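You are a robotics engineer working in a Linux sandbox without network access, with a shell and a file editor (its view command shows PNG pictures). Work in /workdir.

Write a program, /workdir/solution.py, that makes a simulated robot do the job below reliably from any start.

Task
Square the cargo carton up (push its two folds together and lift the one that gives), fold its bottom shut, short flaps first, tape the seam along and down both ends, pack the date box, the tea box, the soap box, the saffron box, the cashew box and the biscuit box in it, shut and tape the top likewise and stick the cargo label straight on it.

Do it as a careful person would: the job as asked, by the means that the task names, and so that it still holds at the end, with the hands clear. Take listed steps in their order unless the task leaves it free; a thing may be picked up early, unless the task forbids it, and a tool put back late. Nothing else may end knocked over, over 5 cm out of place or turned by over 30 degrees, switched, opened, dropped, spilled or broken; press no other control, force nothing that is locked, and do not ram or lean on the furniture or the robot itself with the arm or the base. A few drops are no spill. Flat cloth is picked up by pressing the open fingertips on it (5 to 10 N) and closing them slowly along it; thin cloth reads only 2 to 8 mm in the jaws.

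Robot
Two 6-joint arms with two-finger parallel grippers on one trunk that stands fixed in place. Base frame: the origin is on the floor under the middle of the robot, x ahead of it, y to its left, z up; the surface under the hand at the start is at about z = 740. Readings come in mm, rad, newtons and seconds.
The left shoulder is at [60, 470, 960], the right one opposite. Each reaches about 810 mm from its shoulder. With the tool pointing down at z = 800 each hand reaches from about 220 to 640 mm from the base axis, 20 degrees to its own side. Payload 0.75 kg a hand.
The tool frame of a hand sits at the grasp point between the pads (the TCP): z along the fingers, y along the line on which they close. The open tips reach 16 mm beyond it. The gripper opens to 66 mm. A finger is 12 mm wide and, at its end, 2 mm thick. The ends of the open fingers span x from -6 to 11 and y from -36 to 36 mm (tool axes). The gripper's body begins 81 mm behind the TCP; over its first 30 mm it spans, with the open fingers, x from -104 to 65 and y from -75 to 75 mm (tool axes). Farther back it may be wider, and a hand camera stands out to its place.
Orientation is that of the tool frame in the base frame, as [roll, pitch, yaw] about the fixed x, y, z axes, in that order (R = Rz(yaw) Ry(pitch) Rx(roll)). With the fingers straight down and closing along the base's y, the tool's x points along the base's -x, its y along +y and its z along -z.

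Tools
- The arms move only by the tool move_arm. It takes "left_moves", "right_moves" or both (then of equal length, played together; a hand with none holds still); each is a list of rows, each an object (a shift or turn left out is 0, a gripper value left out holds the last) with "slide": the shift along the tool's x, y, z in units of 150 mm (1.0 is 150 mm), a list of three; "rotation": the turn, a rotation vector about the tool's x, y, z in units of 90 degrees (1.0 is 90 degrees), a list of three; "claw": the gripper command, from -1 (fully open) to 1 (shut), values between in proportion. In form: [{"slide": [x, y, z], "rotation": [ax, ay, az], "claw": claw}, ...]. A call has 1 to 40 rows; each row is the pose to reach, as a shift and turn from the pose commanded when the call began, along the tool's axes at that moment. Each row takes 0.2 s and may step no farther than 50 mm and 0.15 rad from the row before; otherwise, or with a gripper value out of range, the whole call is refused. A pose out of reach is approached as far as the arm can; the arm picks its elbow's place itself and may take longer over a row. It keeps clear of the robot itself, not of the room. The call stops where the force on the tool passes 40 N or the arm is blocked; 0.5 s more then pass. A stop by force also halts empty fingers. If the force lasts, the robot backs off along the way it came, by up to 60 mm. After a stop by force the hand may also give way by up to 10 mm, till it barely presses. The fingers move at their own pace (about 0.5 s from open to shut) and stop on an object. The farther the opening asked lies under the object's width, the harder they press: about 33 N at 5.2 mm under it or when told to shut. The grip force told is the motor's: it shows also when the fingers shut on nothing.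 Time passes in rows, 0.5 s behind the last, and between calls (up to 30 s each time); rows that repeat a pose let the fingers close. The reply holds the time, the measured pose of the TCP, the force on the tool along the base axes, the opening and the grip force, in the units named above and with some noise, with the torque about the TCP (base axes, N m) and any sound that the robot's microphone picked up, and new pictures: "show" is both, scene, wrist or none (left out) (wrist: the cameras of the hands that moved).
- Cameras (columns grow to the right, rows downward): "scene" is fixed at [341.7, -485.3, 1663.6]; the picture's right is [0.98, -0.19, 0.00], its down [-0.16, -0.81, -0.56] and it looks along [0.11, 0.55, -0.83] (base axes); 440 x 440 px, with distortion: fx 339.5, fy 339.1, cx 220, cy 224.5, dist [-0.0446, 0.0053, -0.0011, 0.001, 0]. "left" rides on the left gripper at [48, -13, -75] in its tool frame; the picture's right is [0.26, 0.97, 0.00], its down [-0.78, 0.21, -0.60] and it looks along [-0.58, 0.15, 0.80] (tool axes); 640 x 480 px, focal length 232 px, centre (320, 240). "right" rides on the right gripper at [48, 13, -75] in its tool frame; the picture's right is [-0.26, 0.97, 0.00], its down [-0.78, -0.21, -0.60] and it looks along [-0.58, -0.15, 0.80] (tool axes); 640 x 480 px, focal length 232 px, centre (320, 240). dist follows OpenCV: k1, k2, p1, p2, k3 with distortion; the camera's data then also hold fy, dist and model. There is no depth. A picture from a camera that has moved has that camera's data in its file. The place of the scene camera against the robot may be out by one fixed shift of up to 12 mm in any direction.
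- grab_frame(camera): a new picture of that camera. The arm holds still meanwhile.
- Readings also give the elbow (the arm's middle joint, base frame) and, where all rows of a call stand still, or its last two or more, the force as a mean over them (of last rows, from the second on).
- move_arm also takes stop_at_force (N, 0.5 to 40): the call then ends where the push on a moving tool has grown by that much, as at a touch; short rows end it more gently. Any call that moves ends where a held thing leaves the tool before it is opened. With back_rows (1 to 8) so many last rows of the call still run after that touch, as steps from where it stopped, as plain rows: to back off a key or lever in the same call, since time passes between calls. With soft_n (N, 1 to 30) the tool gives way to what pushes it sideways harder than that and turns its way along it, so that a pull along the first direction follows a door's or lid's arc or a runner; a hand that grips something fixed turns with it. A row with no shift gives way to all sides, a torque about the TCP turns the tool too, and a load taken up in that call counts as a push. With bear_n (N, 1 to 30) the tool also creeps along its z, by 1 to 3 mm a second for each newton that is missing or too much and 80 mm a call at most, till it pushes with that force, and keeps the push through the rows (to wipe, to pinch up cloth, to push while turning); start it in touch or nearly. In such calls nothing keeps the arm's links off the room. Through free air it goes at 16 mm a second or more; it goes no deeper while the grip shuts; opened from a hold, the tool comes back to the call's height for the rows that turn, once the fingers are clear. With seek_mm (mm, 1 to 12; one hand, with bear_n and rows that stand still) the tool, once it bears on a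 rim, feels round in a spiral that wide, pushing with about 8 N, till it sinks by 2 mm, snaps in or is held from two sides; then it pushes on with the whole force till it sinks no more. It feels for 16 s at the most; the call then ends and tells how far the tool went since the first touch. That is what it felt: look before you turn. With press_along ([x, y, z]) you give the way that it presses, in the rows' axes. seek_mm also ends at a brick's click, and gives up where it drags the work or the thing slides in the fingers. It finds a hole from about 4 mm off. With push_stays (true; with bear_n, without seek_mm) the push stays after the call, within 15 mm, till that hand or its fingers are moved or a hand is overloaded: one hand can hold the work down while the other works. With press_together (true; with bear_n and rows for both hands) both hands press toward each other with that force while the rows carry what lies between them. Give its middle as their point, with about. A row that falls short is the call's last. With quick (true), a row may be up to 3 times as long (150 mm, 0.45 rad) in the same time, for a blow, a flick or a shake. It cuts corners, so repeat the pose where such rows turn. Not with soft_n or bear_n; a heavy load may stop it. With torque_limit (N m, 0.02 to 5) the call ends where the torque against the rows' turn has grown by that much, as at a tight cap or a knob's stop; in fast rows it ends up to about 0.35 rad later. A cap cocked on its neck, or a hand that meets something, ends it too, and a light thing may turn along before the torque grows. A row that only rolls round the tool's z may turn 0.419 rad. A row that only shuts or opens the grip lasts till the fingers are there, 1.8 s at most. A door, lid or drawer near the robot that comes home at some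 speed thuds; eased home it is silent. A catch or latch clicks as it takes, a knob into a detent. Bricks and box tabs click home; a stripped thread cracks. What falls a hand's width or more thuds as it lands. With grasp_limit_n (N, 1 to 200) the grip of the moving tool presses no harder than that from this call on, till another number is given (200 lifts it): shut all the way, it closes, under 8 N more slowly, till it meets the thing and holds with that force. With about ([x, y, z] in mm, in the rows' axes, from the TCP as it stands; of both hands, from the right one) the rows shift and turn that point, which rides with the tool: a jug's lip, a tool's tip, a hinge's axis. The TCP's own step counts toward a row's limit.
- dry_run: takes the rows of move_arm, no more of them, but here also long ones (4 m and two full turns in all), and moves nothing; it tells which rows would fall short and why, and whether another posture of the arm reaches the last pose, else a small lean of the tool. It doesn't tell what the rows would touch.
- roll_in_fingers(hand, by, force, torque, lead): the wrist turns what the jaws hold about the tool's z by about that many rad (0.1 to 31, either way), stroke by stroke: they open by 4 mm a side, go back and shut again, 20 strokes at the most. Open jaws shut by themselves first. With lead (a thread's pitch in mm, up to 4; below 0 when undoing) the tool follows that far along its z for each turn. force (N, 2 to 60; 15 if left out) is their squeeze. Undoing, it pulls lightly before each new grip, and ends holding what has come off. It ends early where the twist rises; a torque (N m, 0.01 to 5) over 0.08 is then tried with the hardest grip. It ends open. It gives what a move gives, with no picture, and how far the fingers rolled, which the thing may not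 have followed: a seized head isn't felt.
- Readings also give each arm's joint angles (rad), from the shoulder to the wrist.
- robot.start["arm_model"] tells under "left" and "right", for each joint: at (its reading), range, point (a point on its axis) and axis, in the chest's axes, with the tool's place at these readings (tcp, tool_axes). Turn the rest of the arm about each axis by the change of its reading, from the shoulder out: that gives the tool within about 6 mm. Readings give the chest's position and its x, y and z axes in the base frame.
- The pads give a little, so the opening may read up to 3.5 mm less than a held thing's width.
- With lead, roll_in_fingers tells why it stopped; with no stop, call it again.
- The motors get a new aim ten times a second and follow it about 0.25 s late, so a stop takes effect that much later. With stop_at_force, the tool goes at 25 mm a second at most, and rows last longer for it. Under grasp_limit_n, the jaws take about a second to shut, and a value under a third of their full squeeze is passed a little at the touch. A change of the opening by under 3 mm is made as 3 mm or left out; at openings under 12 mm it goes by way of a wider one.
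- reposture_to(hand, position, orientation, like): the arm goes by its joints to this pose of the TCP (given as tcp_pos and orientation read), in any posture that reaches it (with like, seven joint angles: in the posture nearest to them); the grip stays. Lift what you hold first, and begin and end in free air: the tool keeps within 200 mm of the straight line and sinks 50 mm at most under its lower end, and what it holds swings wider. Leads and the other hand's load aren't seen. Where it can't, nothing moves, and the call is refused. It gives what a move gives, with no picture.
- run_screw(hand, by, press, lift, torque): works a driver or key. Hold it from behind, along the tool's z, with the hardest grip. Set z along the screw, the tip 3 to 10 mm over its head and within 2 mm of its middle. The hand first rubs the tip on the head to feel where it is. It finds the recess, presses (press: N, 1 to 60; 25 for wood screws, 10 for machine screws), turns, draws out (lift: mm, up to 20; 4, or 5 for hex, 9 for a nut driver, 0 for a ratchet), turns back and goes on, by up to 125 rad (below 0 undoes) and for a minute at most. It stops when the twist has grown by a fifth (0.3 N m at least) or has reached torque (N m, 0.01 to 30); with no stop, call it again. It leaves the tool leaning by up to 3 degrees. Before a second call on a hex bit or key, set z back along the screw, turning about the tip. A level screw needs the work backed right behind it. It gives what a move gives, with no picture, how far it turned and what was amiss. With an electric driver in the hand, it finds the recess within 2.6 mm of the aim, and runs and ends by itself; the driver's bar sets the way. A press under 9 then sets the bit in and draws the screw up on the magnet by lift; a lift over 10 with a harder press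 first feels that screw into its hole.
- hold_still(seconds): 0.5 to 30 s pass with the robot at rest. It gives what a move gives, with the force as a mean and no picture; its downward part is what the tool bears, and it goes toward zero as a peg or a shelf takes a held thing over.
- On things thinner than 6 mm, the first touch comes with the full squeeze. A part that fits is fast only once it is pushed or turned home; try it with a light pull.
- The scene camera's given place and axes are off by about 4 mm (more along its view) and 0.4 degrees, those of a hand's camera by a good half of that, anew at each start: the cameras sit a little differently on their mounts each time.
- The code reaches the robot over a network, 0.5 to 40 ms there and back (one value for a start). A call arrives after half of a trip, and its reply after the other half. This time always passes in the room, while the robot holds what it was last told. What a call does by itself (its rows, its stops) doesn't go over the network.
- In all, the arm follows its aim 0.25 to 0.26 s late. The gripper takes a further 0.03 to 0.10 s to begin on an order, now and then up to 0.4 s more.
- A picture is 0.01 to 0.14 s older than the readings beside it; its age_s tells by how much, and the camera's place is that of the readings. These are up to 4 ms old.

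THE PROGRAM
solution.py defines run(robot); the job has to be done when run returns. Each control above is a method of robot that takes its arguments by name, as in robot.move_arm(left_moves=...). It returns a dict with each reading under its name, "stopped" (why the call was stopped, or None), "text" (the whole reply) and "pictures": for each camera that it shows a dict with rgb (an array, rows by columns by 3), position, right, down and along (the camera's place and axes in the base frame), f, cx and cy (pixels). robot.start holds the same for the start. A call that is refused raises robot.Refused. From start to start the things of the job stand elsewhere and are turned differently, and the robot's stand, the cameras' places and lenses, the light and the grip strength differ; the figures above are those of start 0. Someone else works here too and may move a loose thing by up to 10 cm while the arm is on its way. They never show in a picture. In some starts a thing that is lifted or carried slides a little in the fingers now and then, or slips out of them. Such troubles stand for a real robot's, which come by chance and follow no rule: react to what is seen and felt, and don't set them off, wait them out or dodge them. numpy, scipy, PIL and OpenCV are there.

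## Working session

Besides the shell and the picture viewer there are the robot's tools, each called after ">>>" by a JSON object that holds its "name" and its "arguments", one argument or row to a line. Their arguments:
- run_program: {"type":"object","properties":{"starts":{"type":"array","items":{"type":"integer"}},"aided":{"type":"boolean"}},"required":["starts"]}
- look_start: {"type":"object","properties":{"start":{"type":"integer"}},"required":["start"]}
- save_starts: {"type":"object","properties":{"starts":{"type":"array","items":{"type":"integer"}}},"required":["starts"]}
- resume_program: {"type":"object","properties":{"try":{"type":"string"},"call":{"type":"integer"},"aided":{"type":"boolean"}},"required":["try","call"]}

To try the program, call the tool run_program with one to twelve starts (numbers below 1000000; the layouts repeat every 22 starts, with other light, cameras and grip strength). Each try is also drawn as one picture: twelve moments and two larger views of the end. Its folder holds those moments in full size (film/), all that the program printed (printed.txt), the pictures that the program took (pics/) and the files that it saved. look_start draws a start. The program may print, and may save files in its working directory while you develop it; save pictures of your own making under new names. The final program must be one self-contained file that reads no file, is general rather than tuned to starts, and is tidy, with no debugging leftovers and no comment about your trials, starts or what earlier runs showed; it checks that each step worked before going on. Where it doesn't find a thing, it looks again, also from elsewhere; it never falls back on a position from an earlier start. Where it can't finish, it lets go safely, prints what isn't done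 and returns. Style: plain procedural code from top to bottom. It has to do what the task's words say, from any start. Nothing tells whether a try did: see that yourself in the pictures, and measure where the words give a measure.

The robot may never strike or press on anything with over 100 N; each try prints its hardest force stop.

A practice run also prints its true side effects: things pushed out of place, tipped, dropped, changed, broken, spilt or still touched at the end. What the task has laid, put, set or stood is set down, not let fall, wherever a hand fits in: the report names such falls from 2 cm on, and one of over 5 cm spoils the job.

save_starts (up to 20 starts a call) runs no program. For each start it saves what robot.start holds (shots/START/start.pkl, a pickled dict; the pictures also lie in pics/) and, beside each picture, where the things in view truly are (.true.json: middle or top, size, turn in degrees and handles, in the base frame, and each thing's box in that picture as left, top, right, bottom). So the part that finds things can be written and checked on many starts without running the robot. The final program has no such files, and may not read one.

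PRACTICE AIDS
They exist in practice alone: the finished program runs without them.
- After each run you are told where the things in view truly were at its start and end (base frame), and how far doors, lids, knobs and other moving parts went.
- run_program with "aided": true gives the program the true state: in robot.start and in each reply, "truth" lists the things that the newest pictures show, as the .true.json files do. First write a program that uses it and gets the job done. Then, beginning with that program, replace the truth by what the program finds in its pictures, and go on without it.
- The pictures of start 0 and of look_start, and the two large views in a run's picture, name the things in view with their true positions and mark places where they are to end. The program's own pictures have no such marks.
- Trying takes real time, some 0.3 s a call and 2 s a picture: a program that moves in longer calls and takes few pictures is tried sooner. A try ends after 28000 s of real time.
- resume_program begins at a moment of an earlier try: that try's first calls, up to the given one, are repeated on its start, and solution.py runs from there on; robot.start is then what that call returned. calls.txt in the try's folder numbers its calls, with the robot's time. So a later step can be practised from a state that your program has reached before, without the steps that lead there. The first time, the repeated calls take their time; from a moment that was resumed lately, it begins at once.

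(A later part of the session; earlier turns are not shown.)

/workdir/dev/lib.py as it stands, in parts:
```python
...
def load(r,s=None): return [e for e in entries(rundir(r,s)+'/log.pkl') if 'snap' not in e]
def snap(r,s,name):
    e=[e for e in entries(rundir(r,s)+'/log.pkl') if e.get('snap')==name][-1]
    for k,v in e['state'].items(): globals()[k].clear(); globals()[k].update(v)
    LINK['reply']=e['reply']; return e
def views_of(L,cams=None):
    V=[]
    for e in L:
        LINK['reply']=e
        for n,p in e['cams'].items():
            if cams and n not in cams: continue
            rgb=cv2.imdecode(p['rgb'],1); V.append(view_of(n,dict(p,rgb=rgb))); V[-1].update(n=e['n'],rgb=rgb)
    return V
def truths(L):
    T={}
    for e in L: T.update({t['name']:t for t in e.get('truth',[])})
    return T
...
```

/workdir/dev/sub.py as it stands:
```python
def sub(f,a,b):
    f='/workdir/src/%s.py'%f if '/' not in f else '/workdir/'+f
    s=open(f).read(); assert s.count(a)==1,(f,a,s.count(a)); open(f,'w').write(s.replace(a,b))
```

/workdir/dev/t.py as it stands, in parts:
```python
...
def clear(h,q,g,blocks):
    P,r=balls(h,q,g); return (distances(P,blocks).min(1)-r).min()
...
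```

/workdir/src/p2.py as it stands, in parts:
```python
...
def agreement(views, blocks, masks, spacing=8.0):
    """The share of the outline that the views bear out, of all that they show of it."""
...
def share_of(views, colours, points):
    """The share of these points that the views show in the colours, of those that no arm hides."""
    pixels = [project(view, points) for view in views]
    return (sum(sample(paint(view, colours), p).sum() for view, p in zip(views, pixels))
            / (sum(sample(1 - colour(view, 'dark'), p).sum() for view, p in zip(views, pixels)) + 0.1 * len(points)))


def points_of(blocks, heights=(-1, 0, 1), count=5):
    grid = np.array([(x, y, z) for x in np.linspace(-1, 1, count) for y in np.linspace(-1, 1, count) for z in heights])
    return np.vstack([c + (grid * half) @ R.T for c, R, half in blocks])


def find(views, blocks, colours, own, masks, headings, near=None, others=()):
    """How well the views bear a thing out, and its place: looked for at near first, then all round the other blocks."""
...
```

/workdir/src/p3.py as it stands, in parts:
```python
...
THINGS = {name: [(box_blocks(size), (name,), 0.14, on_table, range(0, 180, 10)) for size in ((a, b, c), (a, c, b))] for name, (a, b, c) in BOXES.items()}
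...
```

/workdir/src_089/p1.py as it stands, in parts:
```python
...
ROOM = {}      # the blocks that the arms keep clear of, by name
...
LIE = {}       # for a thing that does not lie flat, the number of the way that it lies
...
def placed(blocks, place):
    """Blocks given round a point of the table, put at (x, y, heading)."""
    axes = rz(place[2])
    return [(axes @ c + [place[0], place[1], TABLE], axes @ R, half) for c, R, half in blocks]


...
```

```bash
cd /workdir; grep -n "PLAN=" solution.py | cut -c1-400; cat src/p2.py
```

```text
2084:PLAN=lambda d:{'carry_by_flap':[1] if d.random()<0.5 else [], 'lay_tape':[1], 'put_gun_down':[1] if d.random()<0.3 else []}; STOP='flip'
# ---------------------------------------------------------------- pictures

# hue, its tolerance, least and most saturation, from the logarithms of red / green and green / blue
COLOURS = {'table': (147, 28, 0.1, 0.4), 'card': (61, 19, 0.19, 0.64), 'tape': (61, 13, 0.54, 1.4), 'brown': (58, 20, 0.19, 1.4),
           'red': (8, 14, 0.5, 9), 'date': (42, 12, 0.33, 1.1), 'tea': (140, 18, 0.45, 9), 'soap': (-17, 15, 0.2, 0.7),
           'saffron': (8, 14, 0.5, 9), 'cashew': (82, 10, 0.6, 9), 'biscuit': (-132, 20, 0.38, 9)}


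def ramp(x, zero, one):
    return np.clip((x - zero) / (one - zero), 0, 1)


def view_of(name, picture):
    """A picture with its camera's data and its hue and saturation, freed of the cast that the table shows."""
    soft = cv2.GaussianBlur(picture['rgb'].astype(np.float32), (0, 0), 0.7) + 6
    rg, gb, light = np.log(soft[..., 0] / soft[..., 1]), np.log(soft[..., 1] / soft[..., 2]), soft.max(2) - 6
    table = (rg < -0.08) & (rg > -0.4) & (gb > -0.05) & (gb < 0.3) & (light > 60)
    if table.sum() > 6000:
        CAST[name] = (np.median(rg[table]) + 0.2, np.median(gb[table]) - 0.13)
        light = light * 130 / np.clip(np.percentile(light[table], 75), 90, 190)
    rg, gb = rg - CAST[name][0], gb - CAST[name][1]
    return {'name': name, 'soft': soft, 'light': light, 'hue': np.degrees(np.arctan2(gb, rg)), 'sat': np.hypot(rg, gb), 'colours': {},
            'eye': np.array(picture['position'], float), 'axes': np.column_stack([picture['right'], picture['down'], picture['along']]),
            'focus': np.array([picture['f'], picture.get('fy', picture['f'])]), 'centre': np.array([picture['cx'], picture['cy']]) - 0.5,
            'lens': np.array(picture.get('dist', np.zeros(5)), float), 'q': joints(name) if name in HANDS else None}


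def shoot(*names):
    return [view_of(name, LINK['robot'].grab_frame(camera=name)['pictures'][name]) for name in names]


def colour(view, name):
    """How much each pixel is of a colour, from 0 to 1."""
    known, sat, light = view['colours'], view['sat'], view['light']
    if name not in known:
        if name == 'white':
            known[name] = ramp(sat, 0.15, 0.09) * ramp(light, 95, 135)
        elif name == 'dark':
            known[name] = ramp(sat, 0.2, 0.13) * ramp(light, 105, 85)
        else:
            hue, tolerance, least, most = COLOURS[name]
            known[name] = (ramp(np.abs(wrap(view['hue'] - hue)), tolerance + 4, tolerance - 4) * ramp(light, 15, 30)
                           * ramp(sat, 0.85 * least, 1.15 * least) * ramp(sat, 1.1 * most, 0.9 * most))
    return known[name]


def paint(view, names):
    return np.minimum(sum(colour(view, name) for name in names), 1).astype(np.float32)


def camera(view, cal=None):
    """The true place and axes of a view's camera."""
    offsets = (cal or CAL)[view['name']]
    eye, axes = view['eye'], view['axes']
    if view['name'] in HANDS:
        eye, axes = corrected(view['name'], view['q'], eye, axes, offsets)
    return eye + axes @ offsets[-6:-3], axes @ turn(offsets[-3:])


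def project(view, points, cam=None):
    eye, axes = cam or camera(view)
    c = (points - eye) @ axes
    depth = np.maximum(c[..., 2], 1e-3)
    x, y = c[..., 0] / depth, c[..., 1] / depth
    k1, k2, p1, p2, k3 = view['lens']
    r = np.minimum(x * x + y * y, 2.0)
    grow = 1 + r * (k1 + r * (k2 + r * k3))
    if k1:
        x, y = x * grow + 2 * p1 * x * y + p2 * (r + 2 * x * x), y * grow + p1 * (r + 2 * y * y) + 2 * p2 * x * y
    return np.where(c[..., 2:] > 15, np.stack([x, y], -1) * view['focus'] + view['centre'], -1e4)


def sample(image, pixels):
    """The image at these pixels, zero outside it."""
    flat = np.clip(pixels, -1e4, 1e4).astype(np.float32).reshape(-1, 2)
    padded = np.vstack([flat, np.zeros((256 - len(flat) % 256, 2), np.float32)]).reshape(-1, 256, 2)
    values = cv2.remap(image.astype(np.float32, copy=False), padded[..., 0], padded[..., 1], cv2.INTER_LINEAR)
    return values.reshape((-1,) + image.shape[2:])[:len(flat)].reshape(pixels.shape[:-1] + image.shape[2:])


def blacked_out(view, shapes):
    """The view without what it shows of the shapes, each given by points on its skin."""
    keep = np.ones_like(view['light'])
    for points in shapes:
        pixels = project(view, points)
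        pixels = pixels[np.abs(pixels).max(1) < 5000].astype(np.int32)
        if len(pixels):
            cv2.fillConvexPoly(keep, cv2.convexHull(pixels), 0)
    return dict(view, light=view['light'] * keep, sat=view['sat'] * keep, colours={})


def without_loads(view):
    shell = np.array([unit(np.array(way) - 1.0) for way in np.ndindex(3, 3, 3) if way != (1, 1, 1)])
    return blacked_out(view, [pose_of(hand)[0] + pose_of(hand)[1] @ ball[:3] + ball[3] * shell for hand in HANDS for ball in ARM[hand]['held']])


def look(hand, eye, target, across=(0, 0, 0)):
    """Take a picture of target from eye, or near it, aiming just past the fingers; its rows run along across."""
    mount, past_fingers = (48, 13 * MIRROR[hand], -75), frame((-0.12, 0, 1), (1, 0, 0))
    for nearer, higher in ((0, 0), (0, 40), (50, 0), (50, 60), (110, 60), (110, 130)):
        spot = eye + nearer * unit(SHOULDER[hand] - eye) + higher * UP
        poses = [at(spot, frame(target - spot, (1, 0.01, 0)) @ rz(roll) @ past_fingers.T, mount) for roll in range(0, 360, 15)]
        options = [best_run(hand, [pose]) + (pose,) for pose in poses]
        for _, run, pose in sorted(options, key=lambda x: x[0] + 6 * norm(np.cross(x[2][1][:, 1], across))):
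            if run is not None and strain(run) == 0 and room_for(hand, run[0], 66) > 22:
                travel(hand, pose, gap=None if len(ARM[hand]['held']) else 66)
                return shoot(hand)
    return []


# ---------------------------------------------------------------- fitting models to pictures

def on_blocks(blocks, marks, shift=0):
    """The points of marks: rows of block number, place in the block, way along its edge, way outwards."""
    c, R, half = (np.array(x)[marks[:, 0].astype(int)] for x in zip(*blocks))
    return c + np.einsum('nij,nj->ni', R, marks[:, 1:4] * half + shift)


def covered(blocks, eye, points, within=np.inf):
    """Whether a block lies on the ray from eye through each point, within so many times the point's distance."""
    hit = np.zeros(len(points), bool)
    for c, R, half in blocks:
        start, way = (eye - c) @ R, (points - eye) @ R + 1e-9
        a, b = (-half - start) / way, (half - start) / way
        enter, leave = np.minimum(a, b).max(1), np.maximum(a, b).min(1)
        hit |= (enter < leave) & (enter > 0) & (enter < within)
    return hit


def outline(blocks, eye, spacing):
    """Marks on the outline of the blocks as seen from eye."""
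    marks = []
    for number, (c, R, half) in enumerate(blocks):
        seen_from = (eye - c) @ R
        for k in np.flatnonzero(half >= 4):
            i, j = (k + 1) % 3, (k + 2) % 3
            for si, sj in ((1, 1), (1, -1), (-1, 1), (-1, -1)):
                if (si * seen_from[i] > half[i]) != (sj * seen_from[j] > half[j]):
                    n = max(2, int(2 * half[k] / spacing))
                    edge = np.zeros((n, 10))
                    edge[:, [0, 1 + i, 1 + j, 4 + k, 7 + i, 7 + j]] = number, si, sj, 1, si, sj
                    edge[:, 1 + k] = (2 * np.arange(n) + 1) / n - 1
                    marks.append(edge)
    marks = np.vstack(marks)
    return marks[~covered(blocks, eye, on_blocks(blocks, marks, marks[:, 7:] * 2.5))]


def outline_pixels(view, cam, blocks, spacing):
    """The outline's marks, their pixels and the outward directions there."""
    marks = outline(blocks, cam[0], spacing)
    pixels, along, out = (project(view, on_blocks(blocks, marks, shift), cam) for shift in (0, marks[:, 4:7], marks[:, 7:]))
    normals = (along - pixels)[:, ::-1] * [1, -1]
    normals *= np.sign(((out - pixels) * normals).sum(1))[:, None] / (np.linalg.norm(normals, axis=1, keepdims=True) + 1e-9)
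    return marks, pixels, normals


def find_edges(view, cam, blocks, masks, reach, spacing):
    """For each mark of the outline, the nearest change from the inside to the outside colour within reach."""
    marks, pixels, normals = outline_pixels(view, cam, blocks, spacing)
    offsets = np.arange(-reach - 5, reach + 5.1)
    inner, outer = (sample(mask, pixels[:, None] + offsets[:, None] * normals[:, None]) for mask in masks)
    n = len(offsets) - 10
    score = np.minimum(sum(inner[:, k:k + n] for k in (1, 2, 3)), sum(outer[:, k:k + n] for k in (7, 8, 9))) / 3
    best = np.argmax(score - 0.15 * np.abs(offsets[5:-5]) / reach, 1)
    found = score[np.arange(len(best)), best] > 0.7
    marks, normals, pixels = marks[found], normals[found], (pixels + normals * offsets[5 + best][:, None])[found]
    fine = np.arange(-4.5, 4.6, 0.5)
    shades = sample(view['soft'], pixels[:, None] + fine[:, None] * normals[:, None])
    change = np.maximum(np.einsum('nkc,nc->nk', np.diff(shades, axis=1), shades[:, -3:].mean(1) - shades[:, :3].mean(1)), 0) ** 3
    return marks, normals, pixels + normals * ((change @ (fine[1:] - 0.25)) / (change.sum(1) + 1e-9))[:, None]


def fit(views, model, guess, doubt, masks, reaches, spacing=8.0, cameras=None):
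    """The values near guess for which the blocks of model(values) have the outline that the views show."""
    guess, doubt = np.array(guess, float), np.array(doubt, float)
    if not views:
        return guess
    fixed = [camera(view) for view in views]
    cameras = cameras or (lambda values: fixed)
    sides = [masks(view) for view in views]
    change = np.zeros(len(guess))
    for reach in reaches:
        values = guess + change * doubt
        edges = [find_edges(view, cam, model(values), side, reach, spacing) for view, cam, side in zip(views, cameras(values), sides)]

        def misses(trial):
            blocks = model(guess + trial * doubt)
            miss = np.concatenate([((project(view, on_blocks(blocks, marks), cam) - pixels) * normals).sum(1)
                                   for view, cam, (marks, normals, pixels) in zip(views, cameras(guess + trial * doubt), edges)])
            return np.r_[np.sign(miss) * np.sqrt(np.log1p((miss / (0.15 * reach + 0.3)) ** 2)) / 2, trial]

        change = least_squares(misses, change, max_nfev=12).x
    return guess + change * doubt


def agreement(views, blocks, masks, spacing=8.0):
    """The share of the outline that the views bear out, of all that they show of it."""
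    right = wrong = 0
    for view in views:
        inside, outside = masks(view)
        marks, pixels, normals = outline_pixels(view, camera(view), blocks, spacing)
        inner, outer = pixels - 3.5 * normals, pixels + 3.5 * normals
        right += np.minimum(sample(inside, inner), sample(np.maximum(outside, 0.6 * (1 - inside)), outer)).sum()
        wrong += np.maximum(sample(outside - colour(view, 'dark'), inner), sample(inside, outer)).sum()
    return right / (right + wrong + 4)


def search(views, blocks, shade, headings, centre=(520, 0), radius=(380, 760)):
    """The place (x, y, heading) on the table at which the blocks lie most on, and least beside, the shade."""
    extent = max(norm(c[:2]) + norm((np.abs(R) @ half)[:2]) for c, R, half in blocks)
    cell = 4.0 if extent < 120 else 7.0
    low = min(c[2] - np.abs(R[2]) @ half for c, R, half in blocks)
    high = max(c[2] + np.abs(R[2]) @ half for c, R, half in blocks)
    margin = math.ceil((extent + 20) / cell)

    def grid(middle, cells, z):
        x, y = np.meshgrid(*(m + cell * np.arange(-n, n + 1) for m, n in zip(middle, cells)), indexing='ij')
        return np.stack([x, y, np.full_like(x, z)], -1)

    heights = np.linspace(low + 1, high - 1, 1 + min(3, int((high - low) / 15)))[::-1]
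    cells = [int(r / cell) + margin for r in radius]
    plans = []
    for z in heights:
        pixels = [project(view, grid(centre, cells, TABLE + z)) for view in views]
        seen = sum(sample(1 - 0.9 * colour(view, 'dark'), p) for view, p in zip(views, pixels))
        plans.append((sum(sample(shade(view), p) for view, p in zip(views, pixels)) / (seen + 0.3)).astype(np.float32))
    best = (-np.inf, None)
    for angle in headings:
        away = np.array([distances(grid((0, 0), (margin, margin), z).reshape(-1, 3) @ rz(angle), blocks) for z in heights])
        on, beside = away < cell / 2, (away > cell) & (away < 20)
        kernels = (on / on.sum() - 0.5 * beside / beside.sum()).reshape(-1, 2 * margin + 1, 2 * margin + 1).astype(np.float32)
        score = sum(cv2.filter2D(plan, -1, kernel) for plan, kernel in zip(plans, kernels))[margin:-margin, margin:-margin]
        spot = np.unravel_index(np.argmax(score), score.shape)
        if score[spot] > best[0]:
            best = (score[spot], np.r_[centre + cell * (np.array(spot) + margin - cells), angle])
    return best[1]


# ---------------------------------------------------------------- the things

BOXES = {'date': (100, 55, 36), 'tea': (90, 52, 40), 'soap': (85, 52, 30),
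         'saffron': (60, 45, 22), 'cashew': (85, 50, 38), 'biscuit': (95, 48, 35)}
LABEL_HEIGHT = 75.0
LABEL = [block((0, 0, LABEL_HEIGHT), np.eye(3), (57, 38, 0.2))]
FEEDER = [block((26, 0, 37), np.eye(3), (60, 60, 38))]
LEAFLET = [block((66, 0, 133), ry(26.5), (0.5, 210, 148))]
HUB, ROLLER = np.array([125, 26.4, 0]), np.array([230.4, -35, 0])  # from the middle of the gun's handle
HANDLE = [block((0, 0, 0), np.eye(3), (65, 9.5, 15.5))]
ROLL = [block(HUB, rz(a), (53.5, 7, 25)) for a in range(0, 180, 15)]
HUB_FACE = [block(HUB + 24 * UP, rz(a), (37.7, 5, 1)) for a in range(0, 180, 15)]
NOSE = [block((205, -22, 0), rz(-25), (38, 16, 29))]
GUN_LIES = [(np.eye(3), 29.0), (ry(-21) @ rx(-90), 53.5), (ry(-7) @ rx(90), 59.5)]  # flat or on edge: its axes and its hub's height
LYING = np.array([[0.0, 0, -1], [1, 0, 0], [0, -1, 0]])  # the carton's axes while its bottom faces the robot
FLAT_SKEW = 88.0


def side_of(skew, k):
    """Side k of the carton in its own frame: middle, outward way, half length and half height."""
    s = 1 if k < 2 else -1
    if k % 2:
        out, middle = np.array([0.0, s, 0]), s * 85 * np.array([sin(skew), cos(skew), 0])
    else:
        out, middle = s * np.array([cos(skew), -sin(skew), 0]), np.array([s * 120.0, 0, 0])
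    return middle + 1.75 * out, out, (85, 120)[k % 2], (46.8, 50.8)[k % 2]


def carton_blocks(middle, axes, skew, upper=(0, 0, 0, 0), lower=(0, 0, 0, 0)):
    """Walls and flaps; a flap is at 0 degrees in line with its wall and at 90 when shut."""
    blocks = []
    for k in range(4):
        wall, out, length, height = side_of(skew, k)
        along = np.array([-out[1], out[0], 0])
        blocks.append(block(middle + axes @ wall, axes @ np.column_stack([out, along, UP]), (1.75, length, height)))
        for s, angle in ((1, upper[k]), (-1, lower[k])):
            way, face = s * cos(angle) * UP - sin(angle) * out, s * sin(angle) * UP + cos(angle) * out
            flap = wall + s * height * UP + 43 * way + 1.75 * (face - out)
            blocks.append(block(middle + axes @ flap, axes @ np.column_stack([s * face, along, way]), (1.75, length - 2, 43)))
    return blocks


def lying(x, y, angle, skew):
    """Middle, axes and skew of the carton when it lies on the long wall whose middle is at x, y."""
    axes = rz(angle) @ LYING
    return np.array([x, y, TABLE + 1.75]) - axes @ side_of(skew, 1)[0], axes, skew


def box_blocks(size):
    return [block((0, 0, size[2] / 2), np.eye(3), np.array(size) / 2)]


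def flat_blocks(skew):
    return [(c - TABLE * UP, R, half) for c, R, half in carton_blocks(*lying(0, 0, 0, skew))]


def gun_blocks(parts, lie=0):
    """Parts of the gun, given from the point of the table under its hub."""
    axes, height = GUN_LIES[lie]
    return [(axes @ (c - HUB) + height * UP, axes @ R, half) for c, R, half in parts]


def on_table(view):
    """Masks for the inside and outside of anything coloured that stands on the table."""
    return 1 - paint(view, ('table', 'dark')), colour(view, 'table')


def card_on_table(view):
    return colour(view, 'brown'), colour(view, 'table')


def card_in_room(view):
    return colour(view, 'brown'), paint(view, ('table', 'white'))


def red_on_rest(view):
    return colour(view, 'red'), 1 - colour(view, 'red')


def gun_on_table(view):
    return paint(view, ('red', 'brown')), paint(view, ('table', 'white'))


def white_on_rest(view):
    return colour(view, 'white'), 1 - colour(view, 'white')


def white_on_table(view):
    return colour(view, 'white'), colour(view, 'table')


def share_of(views, colours, points):
    """The share of these points that the views show in the colours, of those that no arm hides."""
    pixels = [project(view, points) for view in views]
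    return (sum(sample(paint(view, colours), p).sum() for view, p in zip(views, pixels))
            / (sum(sample(1 - colour(view, 'dark'), p).sum() for view, p in zip(views, pixels)) + 0.1 * len(points)))


def points_of(blocks, heights=(-1, 0, 1), count=5):
    grid = np.array([(x, y, z) for x in np.linspace(-1, 1, count) for y in np.linspace(-1, 1, count) for z in heights])
    return np.vstack([c + (grid * half) @ R.T for c, R, half in blocks])


def find(views, blocks, colours, own, masks, headings, near=None, others=()):
    """How well the views bear a thing out, and its place: looked for at near first, then all round the other blocks."""
    def shade(view):
        return paint(view, colours) - masks(view)[1]

    best = (0.0, near)
    areas = [] if near is None else [(near[2] + np.arange(-30, 31, 6), near[:2], (radius, radius)) for radius in (24, 130)]
    for area in areas + [(headings,)] if views else ():
        hidden = [] if area[1:] else [points_of([(c, R, half + 6)], (-1, 1), 3) for c, R, half in others]
        place = search([blacked_out(view, hidden) for view in views] if hidden else views, blocks, shade, *area)
        place = fit(views, lambda values: placed(blocks, values), place, (10, 10, 10), masks, (10, 5, 3), 5.0)
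        found = placed(blocks, place)
        score = agreement(views, found, masks, 5.0) * min(1, *[share_of(views, colours, points_of([b], (1,), 14)) / own for b in found[:4:3]])
        best = max((score, place), best, key=lambda x: x[0])
        if score > 0.7:
            break
    return best
```

```bash
cd /workdir; cat dev/harness.py; cat dev/probes.py; cat dev/dr.py
```

```text
# ================================================================ DEV HARNESS
import pickle, sys, time, glob, traceback, copy
np.set_printoptions(precision=1, suppress=True, linewidth=220)
H = {'n': 0, 'stage': '', 'truth': {}, 'fresh': {}, 'gauge': np.zeros(3), 'clock': 0}
STD = ('mean force', 'stops so far', 'stopped in row', 'tcp_pos', 'orientation', 'wrist_force', 'moment', 'finger_gap', 'finger_force', 'joint angles', 'elbow', 'joints allow', 'chest', 'clock')
STATE = ('ARM', 'CAL', 'CAST', 'ROOM', 'PLACE', 'LIE', 'CARTON', 'GUN')
SKIP = ('play', 'glide', 'glide_both', 'grip', 'call', 'where', '<listcomp>', '<lambda>', 'run', '<module>', 'wait', 'shoot', 'say', 'wrapped', 'record', 'roll')
def where():
    st = [f for f in traceback.extract_stack()[:-1] if f.filename == traceback.extract_stack()[-1].filename and f.name not in SKIP]
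    return '/'.join(f.name for f in st[-3:]) + (':%d' % st[-1].lineno if st else '')
def say(*a):
    with open('out.txt', 'a') as f: print('%d' % H['n'], *a, file=f)
def dump(e):
    with open('log.pkl', 'ab') as f: pickle.dump(e, f)
def record(name, r, k):
    for t in r.get('truth', []): H['truth'][t['name']] = t; H['fresh'][t['name']] = H['n']
    e = {x: v for x, v in r.items() if x != 'pictures'}
    e['cams'] = {c: dict(p, rgb=cv2.imencode('.png', p['rgb'], [cv2.IMWRITE_PNG_COMPRESSION, 1])[1]) for c, p in r.get('pictures', {}).items()}
    e.update(n=H['n'], call=name, tag=where(), stage=H['stage'], cal=dict(CAL), aim={h: ARM[h].get('aim') for h in ARM}, held={h: ARM[h].get('held') for h in ARM}, carton=copy.deepcopy(CARTON), gun=copy.deepcopy(GUN), place=copy.deepcopy(PLACE), moved=[h for h in HANDS if h + '_moves' in k])
    if 'clock' not in e:
        e.update({x: v for x, v in LINK['reply'].items() if x.startswith(('left_', 'right_', 'clock'))})
    H['clock'] = e['clock']; dump(e)
    extra = [l for l in r.get('text', '').split('\n') if l and not any(s in l for s in STD)] if name != 'grab_frame' and name != 'start' else []
    if extra and not all('rip' in x for x in extra) or r.get('stopped'): say('!!', e['tag'], r.get('stopped'), ' | '.join(extra)[:230])
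class Proxy:
    def __init__(s, robot): s.robot = robot; s.start = robot.start; s.Refused = robot.Refused
    def __getattr__(s, name):
        def call(**k):
            if name == 'move_arm' and 'show' not in k:
                w = where()
                for key, cams in SHOW.items():
                    if key in w or key == H['stage']: k['show'] = cams
            try: r = getattr(s.robot, name)(**k)
            except s.Refused as e:
                say('REFUSED', where(), e); raise
            H['n'] += 1; record(name, r, k); return r
        return call
_need = need
def need(condition, trouble):
    if not condition: say('NEED', where(), trouble)
    _need(condition, trouble)
def snapshot(name):
    dump({'snap': name, 'n': H['n'], 'state': copy.deepcopy({k: globals()[k] for k in STATE}), 'H': copy.deepcopy(H), 'reply': {k: v for k, v in LINK['reply'].items() if k != 'pictures'}})
def entries(path):
    with open(path, 'rb') as f:
        while True:
            try: yield pickle.load(f)
            except EOFError: return
def staged(name, step):
    def wrapped():
        H['stage'] = name; say('==', name, '%.0f s' % H['clock']); snapshot(name); t = time.process_time()
        if name == STOP: raise KeyboardInterrupt
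        try: step()
        except RuntimeError: raise
        except Exception: say(traceback.format_exc()[-700:]); raise
    return wrapped
_run = run
def run(robot):
    STEPS[:] = list(zip('survey square stand shut1 tape1 flip pack slide shut2 tape2 label home'.split(), [s for _, s in STEPS]))
    robot = Proxy(robot); LINK['reply'] = robot.start
    if RESUME:
        e = [e for e in entries(glob.glob('/workdir/runs/%s*/log.pkl' % RESUME[0])[0]) if e.get('snap') == RESUME[1]][-1]
        for k in STATE: globals()[k].update(e['state'].get(k, {}))
        H.update(e['H']); robot.start = e['reply']; del STEPS[:[n for n, _ in STEPS].index(RESUME[1])]
    else:
        record('start', robot.start, {})
        for k in EXP:
            if norm(np.array(pickle.load(open('/workdir/shots/%d/start.pkl' % k, 'rb'))['right_tcp_pos']) - robot.start['right_tcp_pos']) < 1.5: EXP[k]()
    STEPS[:] = [(n, staged(n, s)) for n, s in STEPS]
    try: _run(robot)
    except KeyboardInterrupt: pass
    say('== end %.0f s, cpu %.0f' % (H['clock'], time.process_time())); snapshot('end')
def tr(name): return H['truth'].get(name) if H['n'] - H['fresh'].get(name, -99) < 6 else None
_cal = calibrate
def calibrate():
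    _cal(); t = H['truth'].get('cargo carton')
    if t: H['gauge'] = np.r_[np.array(t['centre'][:2]) - PLACE['carton'][:2], 0]; say('gauge', H['gauge'])
_see = see_carton
def see_carton(*a, **k):
    before = CARTON['middle'], heading(CARTON['axes']); r = _see(*a, **k); t = tr('cargo carton'); err = ''
    if t:
        w = [CARTON['middle'] + CARTON['axes'] @ side_of(CARTON['skew'], i)[0] + H['gauge'] - t['centre'] for i in (1, 3)]
        walls = [x['now'] if 'back' not in n else 180 - x['now'] for n, x in H['truth'].items() if n.endswith('wall') and tr(n)]
        err = 'err %s %.1f true wall %s tilt %s' % (min(w, key=norm), wrap(heading(CARTON['axes']) - t['yaw'], 180), walls[:1], t['tilt'])
    say('see', where().split('/')[-2], CARTON['middle'], '%.0f skew %.0f' % (heading(CARTON['axes']), CARTON['skew']), np.round(r).astype(int), 'moved %.0f' % norm(before[0] - CARTON['middle']), err,
        ' '.join(''.join(w[0] for w in n.split()[2:4]) + '%.0f' % x['now'] for n, x in H['truth'].items() if n.endswith('flap') and tr(n) and abs(x['now']) > 3))
    return r
_locate = locate
def locate(name, *a, **k):
    n0 = H['n']; r = _locate(name, *a, **k); t = H['truth'].get({'gun': 'red tape gun', 'label': 'cargo label', 'carton': 'cargo carton'}.get(name, name + ' box')); err = np.zeros(3)
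    if t: err = np.r_[PLACE[name][:2] + H['gauge'][:2] - (np.array(t['handles'][0]) + rz(PLACE[name][2]) @ HUB if name == 'gun' else t['centre'])[:2], wrap(PLACE[name][2] - t['yaw'] - 90 * (name in ('label', 'carton')), 180)]
    if H['n'] > n0 or norm(err) > 7 or 6 < r < np.inf: say('locate', name, PLACE[name], 'off %.0f' % r, 'err', err, 'calls', H['n'] - n0)
    return r
_drag = drag
def drag(name, goal, *a):
    say('drag', name, PLACE[name], goal); _drag(name, goal, *a)
def brief(n):
    t = H['truth'].get(n); return t and '%s %s y%.0f t%.0f (%d ago)' % (n[:12], t['centre'], t['yaw'], t['tilt'], H['n'] - H['fresh'][n])
_agree = agreement
def agreement(*a):
    H['score'] = _agree(*a); return H['score']
_sg = see_gun
def see_gun():
    r = _sg(); t = tr('red tape gun'); p, R, _ = pose_of('right')
    say('gun', GUN['values'], 'score %.2f gap %.0f' % (H['score'], gap_of('right')), t and (R @ GUN['axes']).T @ (p + R @ (GUN['roller'] - GUN['axes'] @ ROLLER) + H['gauge'] - t['handles'][0])); return r
_roll = roll
def roll(*a, **k):
    r = _roll(*a, **k); x = LINK['reply']['text']
    say('roll', np.array(a[-1]).round().astype(int), r.round().astype(int), 'F', (np.array(LINK['reply']['right_wrist_force']) @ CARTON['axes']).round().astype(int), 'rip' * x.count('rip'), 'SNAP' * ('snap' in x)); return r
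_share = share_of
def share_of(views, colours, points):
    r = _share(views, colours, points); H.setdefault('shares', []).append(round(float(r), 2)); return r
_th = tape_holds
def tape_holds():
    H['shares'] = []; r = _th(); say('tape', r, H['shares'][-14:]); return r
_lb = lay_box
def lay_box(*a):
    H['laid'] = _lb(*a); return H['laid']
_li = look_inside
def look_inside(n, bases):
    r = _li(n, bases); t = H['truth'].get(n + ' box')
    say('laid', n, H['laid'], (100 * r).round().astype(int), t and '%s y%.0f t%.0f' % (((np.array(t['centre']) - H['gauge'] - on_top(0, 0, 0)) @ CARTON['axes']).round(), wrap(t['yaw'] - heading(CARTON['axes']), 180), t['tilt'])); return r
_sl = see_label
def see_label():
    r = _sl(); say('see_label', r, '%.2f' % H['score'], brief('cargo label')); return r
_cl = check_label
def check_label():
    try: _cl()
    finally:
        t = H['truth'].get('cargo label')
        t and say('label', ((np.array(t['centre']) - H['gauge'] - on_top(0, 0, 0)) @ CARTON['axes']).round(), 'y%.1f' % wrap(t['yaw'] - heading(CARTON['axes']) - 90, 180), t['tilt'], t['foot_top_z'], '%.2f' % H['score'])
# kinematic dry run: python3 dev/dr.py layouts [-v stage]
import sys,traceback; exec(open('/workdir/dev/lib.py').read())
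LAY=pickle.load(open('/workdir/dev/layouts.pkl','rb')); V=sys.argv[sys.argv.index('-v')+1].split(',') if '-v' in sys.argv else []
SEED=int(sys.argv[sys.argv.index('-p')+1]) if '-p' in sys.argv else 0
CAL0={k:v*0 for k,v in CAL.items()}; D={}
def motor_pose(hand,q,pose): ARM[hand].update(q=q,aim=pose[:3],asked=q); return forward(hand,q)
def anchor(hand): pass
def gap_of(h): return max(D['gap'][h],D.get('held',2))
def setr():
    for h in HANDS:
        p,R,_=forward(h,ARM[h]['q']); LINK['reply'].update({h+'_tcp_pos':p,h+'_orientation':Rotation.from_matrix(R).as_euler('xyz'),h+'_joint angles':np.radians(np.insert(ARM[h]['q'],2,0))})
def play(paths,gaps=None,free=False,**o):
    n=len(next(iter(paths.values()))); gaps={h:g if isinstance(g,list) else [g]*n for h,g in {**dict.fromkeys(paths),**(gaps or {})}.items()}
    runs={h:follow(h,ARM[h]['q'],p) for h,p in paths.items()}; st=[f for f in traceback.extract_stack() if '/src/' in f.filename and f.name not in('glide','glide_both','grip')]
    tag='/'.join(f.name for f in st[-2:])+':%d'%st[-1].lineno
    need(all(r is not None for r in runs.values()),'out of reach %s %s'%(tag,[h for h in runs if runs[h] is None])); W={}
    for i in range(n):
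        for h in paths:
            if np.abs(runs[h][i]-ARM[h]['q']).max()>26: W[h[0]+' jump']=min(W.get(h[0]+' jump',0),-np.abs(runs[h][i]-ARM[h]['q']).max())
            ARM[h].update(q=runs[h][i],aim=paths[h][i][:3])
            if gaps[h][i] is not None: D['gap'][h]=gaps[h][i]
        B={h:balls_of(h,ARM[h]['q'],D['gap'][h]) for h in HANDS}
        def put(k,v,lim):
            if v<lim: W[k]=min(W.get(k,99),v)
        put('arms',(np.linalg.norm(B['left'][0][:,None]-B['right'][0],axis=2)-B['left'][1][:,None]-B['right'][1]).min(),8)
        for h in paths:
            P,r=B[h]; body=np.r_[0:11,len(r)-8:len(r)]; put(h[0]+' beam',(distances(P,BEAM)-r).min(),13)
            if len(paths[h][i])<4: put(h[0]+' strain',-strain(runs[h][i][None]),-4)
            for k,bl in ROOM.items():
                d=distances(P,bl)-r
                if k!='carton' or 'open_tube' not in tag: put(h[0]+' '+k,(d[body] if k in('carton','table',D.get('target')) and len(paths[h][i])<4 else d).min(),6)
    D['rows']+=n+3; setr(); W={k:v for k,v in W.items() if 'unseen' not in k and not ('carton' in k and len(paths[list(paths)[0]][0])<4 and any(x in tag for x in ('flaps','lay_box','turn_over','slide_c'))) and not (k=='r gun' and 'take_gun' in tag)}
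    if W: D['warn'].setdefault(tag,{}).update({k:min(v,D['warn'].get(tag,{}).get(k,99)) for k,v in W.items()})
    if D['stage'] in V: print('  ',tag,n,*['%s %s %s'%(h[0],aim_of(h)[0].round(),ARM[h]['q'].round().astype(int)) for h in paths],{k:round(v) for k,v in W.items()})
    return True
def wait(t): D['rows']+=5*t
def shoot(*n): return [0]
def calibrate():
    for h in HANDS[::-1]: park(h)
    note_place('carton',D['lay']['flat'])
def find(views,blocks,*a):
    n=[k for k in THINGS if THINGS[k][0][0] is blocks][0]; return 0.9,np.array(PLACE.get(n,D['lay'].get(n)),float)
def perturbed(lay,seed):
    lay={k:np.array(v,float) for k,v in lay.items()}; lay['gun']=np.r_[beside(lay['gun'],*HUB)[:2],lay['gun'][2]]
    if seed:
        r=np.random.default_rng(seed); g=np.r_[r.normal(0,6,2).clip(-12,12),0]
        for k in lay: lay[k]=lay[k]+g+r.uniform(-1,1,3)*[6,6,3]
    return lay
def see_carton(lies=False):
    if lies: note_carton(**dict(zip(('middle','axes','skew'),lying(*PLACE['carton'],CARTON['skew']))))
    return np.array(CARTON['upper'])
def agreement(*a): return 0.9
exec(open('/workdir/dev/drstubs.py').read())
for s in (range(20) if sys.argv[1]=='all' else eval('['+sys.argv[1]+']')):
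    for g in (ARM,ROOM,PLACE,LIE,CARTON,GUN): g.clear()
    st=pickle.load(open('/workdir/shots/%d/start.pkl'%s,'rb')); LINK['reply']=dict(st,stopped=None,text=''); D.update(lay=perturbed(LAY[s],SEED and SEED*100+s),gap={h:66 for h in HANDS},rows=0,warn={},info=[]); t0=time.time()
    try:
        for name,(_,step) in zip('survey square stand shut1 tape1 flip pack slide shut2 tape2 label home'.split(),STEPS):
            D['stage']=name; step()
            if '-to' in sys.argv and name==sys.argv[sys.argv.index('-to')+1]: break
    except RuntimeError as e: D['info'].append('FAIL %s: %s'%(D['stage'],e))
    print(s,'%ds cpu %d'%(D['rows']/5,time.time()-t0),*D['info'],'|','; '.join('%s %s'%(t.split('/')[-1] if 'travel' not in t else t,','.join('%s %d'%x for x in w.items())) for t,w in D['warn'].items()))
```

```bash
cd /workdir; cat dev/lib.py; cat dev/v.py; ls -t dev | head -20; grep -l "LIE\|recognise" dev/t*.py; cat dev/t16.py 2>/dev/null | head -40
```

```text
import pickle,glob,json,time,sys,os
for _f in sorted(glob.glob('/workdir/src/p*.py')): exec(compile(open(_f).read(),_f,'exec'))
from PIL import Image, ImageDraw
np.set_printoptions(precision=1,suppress=True,linewidth=200)
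def entries(path):
    with open(path,'rb') as f:
        while True:
            try: yield pickle.load(f)
            except EOFError: return
def rundir(r,s=None):
    if r=='-': r=sorted(glob.glob('/workdir/runs/*'))[-1].split('/')[-1][:3]
    return glob.glob('/workdir/runs/%s_start%s'%(r,'*' if s is None else s))[0]
def starts(r): return sorted(int(d.split('start')[1]) for d in glob.glob('/workdir/runs/%s_start*'%rundir(r).split('/')[-1][:3]))
def load(r,s=None): return [e for e in entries(rundir(r,s)+'/log.pkl') if 'snap' not in e]
def snap(r,s,name):
    e=[e for e in entries(rundir(r,s)+'/log.pkl') if e.get('snap')==name][-1]
    for k,v in e['state'].items(): globals()[k].clear(); globals()[k].update(v)
    LINK['reply']=e['reply']; return e
def views_of(L,cams=None):
    V=[]
    for e in L:
        LINK['reply']=e
        for n,p in e['cams'].items():
            if cams and n not in cams: continue
            rgb=cv2.imdecode(p['rgb'],1); V.append(view_of(n,dict(p,rgb=rgb))); V[-1].update(n=e['n'],rgb=rgb)
    return V
def truths(L):
    T={}
    for e in L: T.update({t['name']:t for t in e.get('truth',[])})
    return T
def draw(v,blocks=(),masks=None):
    im=v['rgb'].copy()
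    if masks:
        a,b=masks(v); im=(im*0.5+np.stack([a*127,b*0,b*127],-1)).astype(np.uint8)
    if len(blocks):
        for u in outline_pixels(v,camera(v),blocks,4)[1]:
            if abs(u).max()<3000: cv2.circle(im,(int(u[0]*16),int(u[1]*16)),12,(255,255,0),-1,cv2.LINE_AA,4)
    cv2.putText(im,'%d %s'%(v['n'],v['name']),(5,22),0,0.7,(255,255,255),2); return im
def sheet(ims,cols=3,w=480,out='/workdir/v.png'):
    h=w*3//4; W=Image.new('RGB',(w*cols,h*((len(ims)+cols-1)//cols)))
    for k,i in enumerate(ims):
        i=Image.fromarray(i); i.thumbnail((w,h)) if max(i.size[0]/w,i.size[1]/h)>1 else None; W.paste(i,(k%cols*w,k//cols*h))
    W.save(out)
# v.py run start n0 n1 : per-call table
import sys; exec(open('/workdir/dev/lib.py').read())
r,s=sys.argv[1],sys.argv[2]; L=load(r,s); n0,n1=int(sys.argv[3]),int(sys.argv[4]); old={}
f=lambda v:'(%s)'%' '.join('%.0f'%x for x in v)
for e in L:
    if not n0<=e['n']<=n1: continue
    CAL.update(e['cal']); LINK['reply']=e; o=[]
    for h in e['moved']:
        o.append('%s%s F%s g%.0f'%(h[0].upper(),f(pose_of(h)[0]-NEXT[h][0]) if (NEXT:=next((x['aim'] for x in L if x['n']==e['n']),None)) and NEXT.get(h) else '',f(e[h+'_wrist_force']),e[h+'_finger_gap']))
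    for t in e.get('truth',[]):
        n=t['name']; k=None
        if n=='cargo carton': k,v='C','%s y%.0f t%.0f'%(f(t['centre']),t['yaw'],t['tilt'])
        elif n.endswith('wall'): k,v='w','%.0f'%(t['now'] if 'back' not in n else 180-t['now'])
        elif n.endswith('flap'): k,v=''.join(w[0] for w in n.split()[2:4]),'%.0f'%t['now']
        elif len(sys.argv)>5 and any(x in n for x in sys.argv[5].split(',')): k,v=n[:9],'%s y%.0f t%.0f'%(f(t.get('centre',t.get('top'))),t['yaw'],t.get('tilt',0))
        if k and old.get(k,'0')!=v.replace('-0','0'): o.append(k+'='+v); old[k]=v.replace('-0','0')
    if o: print(e['n'],e['tag'].split('/')[-1],*o)
x2.py
t18.py
cache
t17.py
t16.py
probes.py
drstubs.py
dr.py
harness.py
t20.py
t19.py
x1.py
t15.py
t14.py
t13.py
t12.py
s.sh
t11.py
t10.py
t9.py
dev/t16.py
# offline: fallen things of run 086
import sys; exec(open('/workdir/dev/lib.py').read())
ims=[]
for s in (13,15,16,2,6):
    L=load('086',s)
    E=[e for e in L if 'gun_drop' in e['tag'] and 'take_gun' not in e['tag'] and 'see_' not in e['tag'] and e['call']=='grab_frame' or e['stage']=='tape1' and 'sweep' in e['tag'] and e['call']=='grab_frame']
    if not E: continue
    snap('086',s,'flip'); ROOM.pop('gun',None); LIE.clear(); V=views_of(E); t=truths(L)['red tape gun']
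    far=V[:-1]; near=V[-1:]
    t0=time.time(); oth=[b for o in THINGS if o!='gun' for b in ROOM.get(o,())]
    a=[find(far,*THINGS['gun'][k],None,oth) for k in range(3)]; b=[find(near,*THINGS['gun'][k],a[k][1],oth) for k in range(3)]
    print(s,len(far),t['centre'],t['yaw'],t['tilt'],'| far',*['%.2f'%x[0] for x in a],'| near',*['%.2f'%x[0] for x in b],max(b,key=lambda x:x[0])[1],'%.0fs'%(time.time()-t0))
    k=int(np.argmax([x[0] for x in b]))
    if s>12: ims.append(draw(near[0],placed(THINGS["gun"][k][0],b[k][1])))
sheet(ims,3,560)
```

```bash
cd /workdir; cat dev/sub.py; python3 - <<'E'
import sys; sys.path.insert(0,'dev')
from sub import sub
sub('p2',"""        score = agreement(views, found, masks, 5.0) * min(1, *[share_of(views, colours, points_of([b], (1,), 14)) / own for b in found[:4:3]])
""","""        shares = [share_of(views, names, points_of([b], (1,), 14)) for b, names in zip(found[:4:3], (colours[:1], colours))]
        score = agreement(views, found, masks, 5.0) * min(1, min(shares) / own)
""")
E
timeout 550 python3 dev/t16.py
```

```text
def sub(f,a,b):
    f='/workdir/src/%s.py'%f if '/' not in f else '/workdir/'+f
    s=open(f).read(); assert s.count(a)==1,(f,a,s.count(a)); open(f,'w').write(s.replace(a,b))
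13 4 [671.0, -434.0, 789.0] 126.0 90 | far 0.00 0.31 0.00 | near 0.00 0.77 0.00 [ 642.2 -399.9  129.9] 10s
15 4 [591.0, -437.0, 789.0] 138.0 90 | far 0.00 0.02 0.00 | near 0.00 0.74 0.00 [ 569.3 -410.1  138.3] 10s
16 4 [618.0, -482.0, 789.0] 122.0 90 | far 0.00 0.41 0.00 | near 0.00 0.31 0.00 [ 596.  -419.1  124.6] 12s
2 4 [628.0, -398.0, 769.0] 39.0 0 | far 0.90 0.00 0.00 | near 0.94 0.00 0.12 [ 651.5 -368.7   39.3] 10s
6 4 [595.0, -425.0, 769.0] 66.0 0 | far 0.00 0.00 0.00 | near 0.95 0.06 0.00 [ 604.2 -385.5   66.2] 12s
```

```bash
cd /workdir; cat > dev/t21.py <<'E'
# offline: colour shares of fallen guns
import sys; exec(open('/workdir/dev/lib.py').read())
for s in (13,15,16):
    L=load('086',s)
    E=[e for e in L if 'gun_drop' in e['tag'] and 'take_gun' not in e['tag'] and 'see_' not in e['tag'] and e['call']=='grab_frame' or e['stage']=='tape1' and 'sweep' in e['tag'] and e['call']=='grab_frame']
    snap('086',s,'flip'); ROOM.pop('gun',None); LIE.clear(); V=views_of(E); t=truths(L)['red tape gun']
    far=V[:-1]; near=V[-1:]
    oth=[b for o in THINGS if o!='gun' for b in ROOM.get(o,())]
    blocks,cols,own,masks,hs=THINGS['gun'][1]
    sc,p=find(near,blocks,cols,0.01,masks,hs,None,oth)
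    f=placed(blocks,p)
    for nm,vs in (('far',far),('near',near)):
        print(s,nm,p,'agree %.2f'%agreement(vs,f,masks,5.0),*['%s %.2f'%(k,share_of(vs,c,points_of([f[i]],h,14))) for k,c,i,h in (('red+1',('red',),0,(1,)),('red0',('red',),0,(0,)),('both+1',cols,0,(1,)),('roll+1',cols,3,(1,)),('roll0',cols,3,(0,)))])
E
timeout 550 python3 dev/t21.py
```

```text
13 far [ 642.2 -399.8  129.9] agree 0.77 red+1 0.16 red0 0.34 both+1 0.38 roll+1 0.68 roll0 0.88
13 near [ 642.2 -399.8  129.9] agree 0.76 red+1 0.66 red0 0.89 both+1 0.66 roll+1 0.71 roll0 0.91
15 far [ 537.8 -371.8  302. ] agree 0.17 red+1 0.00 red0 0.00 both+1 0.24 roll+1 0.23 roll0 0.67
15 near [ 537.8 -371.8  302. ] agree 0.36 red+1 0.00 red0 0.00 both+1 0.36 roll+1 0.73 roll0 0.91
16 far [ 586.9 -387.   280.9] agree 0.06 red+1 0.00 red0 0.00 both+1 0.00 roll+1 0.48 roll0 0.68
16 near [ 586.9 -387.   280.9] agree 0.23 red+1 0.00 red0 0.00 both+1 0.10 roll+1 0.91 roll0 0.91
```

```bash
cd /workdir; python3 - <<'E'
import sys; sys.path.insert(0,'dev')
from sub import sub
sub('p2',"shares = [share_of(views, names, points_of([b], (1,), 14))","shares = [share_of(views, names, points_of([b], (0, 1), 12))")
sub('p3',"('red', 'brown'), 0.6, gun_on_table","('red', 'brown'), 0.4, gun_on_table")
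E
timeout 550 python3 dev/t16.py; sed -n 1,40p dev/t18.py
```

```text
13 4 [671.0, -434.0, 789.0] 126.0 90 | far 0.00 0.55 0.00 | near 0.00 0.77 0.00 [ 642.2 -399.9  129.9] 10s
15 4 [591.0, -437.0, 789.0] 138.0 90 | far 0.00 0.43 0.00 | near 0.00 0.74 0.00 [ 569.3 -410.1  138.3] 10s
16 4 [618.0, -482.0, 789.0] 122.0 90 | far 0.00 0.81 0.00 | near 0.00 0.28 0.00 [ 596.  -419.1  124.6] 12s
2 4 [628.0, -398.0, 769.0] 39.0 0 | far 0.90 0.00 0.00 | near 0.94 0.00 0.09 [ 651.5 -368.7   39.3] 10s
6 4 [595.0, -425.0, 769.0] 66.0 0 | far 0.00 0.00 0.00 | near 0.95 0.05 0.00 [ 604.2 -385.5   66.2] 12s
# margins of the finds
import sys,collections; exec(open('/workdir/dev/lib.py').read())
for a in sys.argv[1:]: exec(a)
S=collections.defaultdict(list); B=collections.defaultdict(list)
for f in sorted(glob.glob('/workdir/dev/cache/*.pkl')):
    cal,C=pickle.load(open(f,'rb')); CAL.update(cal); tag=f.split('/')[-1][1:-4]
    for k in CAST: CAST[k]=(0,0)
    for kind,E,P in C:
        V=views_of(E)
        for v in V:
            m=colour(v,'table')>0.5
            if m.sum()>3000: B[v['name']=='scene'].append((np.percentile(v['rgb'].max(2)[m],75),tag))
        for n,p in P.items():
            b,col,own,masks,_=THINGS[n][0]; b=placed(b,p)
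            S[kind,n].append((agreement(V,b,masks,5.0)*min(1,*[share_of(V,col,points_of([x],(1,),14))/own for x in b[:4:3]]),tag))
for k,v in sorted(S.items()): v.sort(); print(*k,len(v),'med %.2f'%v[len(v)//2][0],*['%.2f(%s)'%x for x in v[:4]])
for k,v in B.items(): v.sort(); print(k,v[0],[round(v[int(len(v)*f)][0]) for f in(.01,.05,.5,.95,.999)])
```

```bash
cd /workdir; timeout 280 python3 dev/t18.py; sed -i 's/points_of(\[x\],(1,),14)/points_of([x],(0,1),12)/' dev/t18.py; timeout 280 python3 dev/t18.py
```

```text
over biscuit 31 med 0.88 0.24(89_32) 0.71(88_38) 0.73(89_33) 0.75(88_19)
over cashew 21 med 0.84 0.63(88_19) 0.63(88_12) 0.67(89_41) 0.73(89_33)
over date 24 med 0.95 0.71(88_22) 0.75(88_39) 0.76(88_12) 0.77(88_35)
over gun 46 med 0.78 0.33(88_12) 0.44(88_12) 0.44(89_33) 0.60(88_35)
over label 18 med 0.87 0.82(88_12) 0.82(88_22) 0.83(88_27) 0.84(88_29)
over saffron 21 med 0.93 0.52(88_32) 0.57(89_54) 0.63(89_32) 0.71(88_39)
over soap 23 med 0.91 0.46(88_19) 0.53(89_44) 0.60(89_44) 0.70(89_41)
over tea 24 med 0.83 0.67(88_39) 0.67(89_41) 0.71(88_22) 0.74(89_49)
survey biscuit 31 med 0.96 0.80(88_35) 0.82(85_1) 0.82(85_9) 0.89(89_33)
survey carton 31 med 0.90 0.81(85_14) 0.81(89_55) 0.82(88_12) 0.83(88_19)
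survey cashew 31 med 0.94 0.77(88_35) 0.82(85_9) 0.83(85_14) 0.85(89_41)
survey date 31 med 0.94 0.81(88_28) 0.84(89_28) 0.84(85_14) 0.86(88_35)
survey gun 31 med 0.90 0.70(88_19) 0.76(88_12) 0.76(88_37) 0.79(88_35)
survey label 31 med 0.87 0.46(85_3) 0.70(88_12) 0.80(88_35) 0.83(85_4)
survey leaflet 31 med 0.68 0.54(85_5) 0.55(88_12) 0.59(88_22) 0.59(85_3)
survey saffron 31 med 0.96 0.87(85_9) 0.89(88_29) 0.91(88_35) 0.93(88_32)
survey soap 31 med 0.95 0.67(88_35) 0.73(88_37) 0.81(88_12) 0.85(89_44)
survey tea 31 med 0.79 0.61(88_33) 0.66(85_5) 0.67(89_55) 0.68(88_32)
False (np.float64(49.0), '89_32') [53, 63, 150, 176, 199]
True (np.float64(116.0), '89_53') [118, 119, 143, 165, 173]
over biscuit 31 med 0.88 0.24(89_32) 0.71(88_38) 0.73(89_33) 0.75(88_19)
over cashew 21 med 0.84 0.63(88_19) 0.63(88_12) 0.67(89_41) 0.73(89_33)
over date 24 med 0.95 0.71(88_22) 0.75(88_39) 0.76(88_12) 0.77(88_35)
over gun 46 med 0.78 0.32(88_12) 0.42(88_12) 0.42(89_33) 0.60(88_35)
over label 18 med 0.87 0.82(88_12) 0.82(88_22) 0.83(88_27) 0.84(88_29)
over saffron 21 med 0.93 0.52(88_32) 0.57(89_54) 0.63(89_32) 0.71(88_39)
over soap 23 med 0.91 0.46(88_19) 0.53(89_44) 0.60(89_44) 0.70(89_41)
over tea 24 med 0.83 0.67(88_39) 0.67(89_41) 0.71(88_22) 0.74(89_49)
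survey biscuit 31 med 0.96 0.80(88_35) 0.82(85_1) 0.82(85_9) 0.89(89_33)
survey carton 31 med 0.90 0.81(85_14) 0.81(89_55) 0.82(88_12) 0.83(88_19)
survey cashew 31 med 0.94 0.77(88_35) 0.82(85_9) 0.83(85_14) 0.85(89_41)
survey date 31 med 0.94 0.81(88_28) 0.84(89_28) 0.84(85_14) 0.86(88_35)
survey gun 31 med 0.90 0.70(88_19) 0.76(88_12) 0.76(88_37) 0.79(88_35)
survey label 31 med 0.87 0.46(85_3) 0.70(88_12) 0.80(88_35) 0.83(85_4)
survey leaflet 31 med 0.68 0.54(85_5) 0.55(88_12) 0.59(88_22) 0.59(85_3)
survey saffron 31 med 0.96 0.87(85_9) 0.89(88_29) 0.91(88_35) 0.93(88_32)
survey soap 31 med 0.95 0.67(88_35) 0.73(88_37) 0.81(88_12) 0.85(89_44)
survey tea 31 med 0.79 0.61(88_33) 0.66(85_5) 0.67(89_55) 0.68(88_32)
False (np.float64(49.0), '89_32') [53, 63, 150, 176, 199]
True (np.float64(116.0), '89_53') [118, 119, 143, 165, 173]
```

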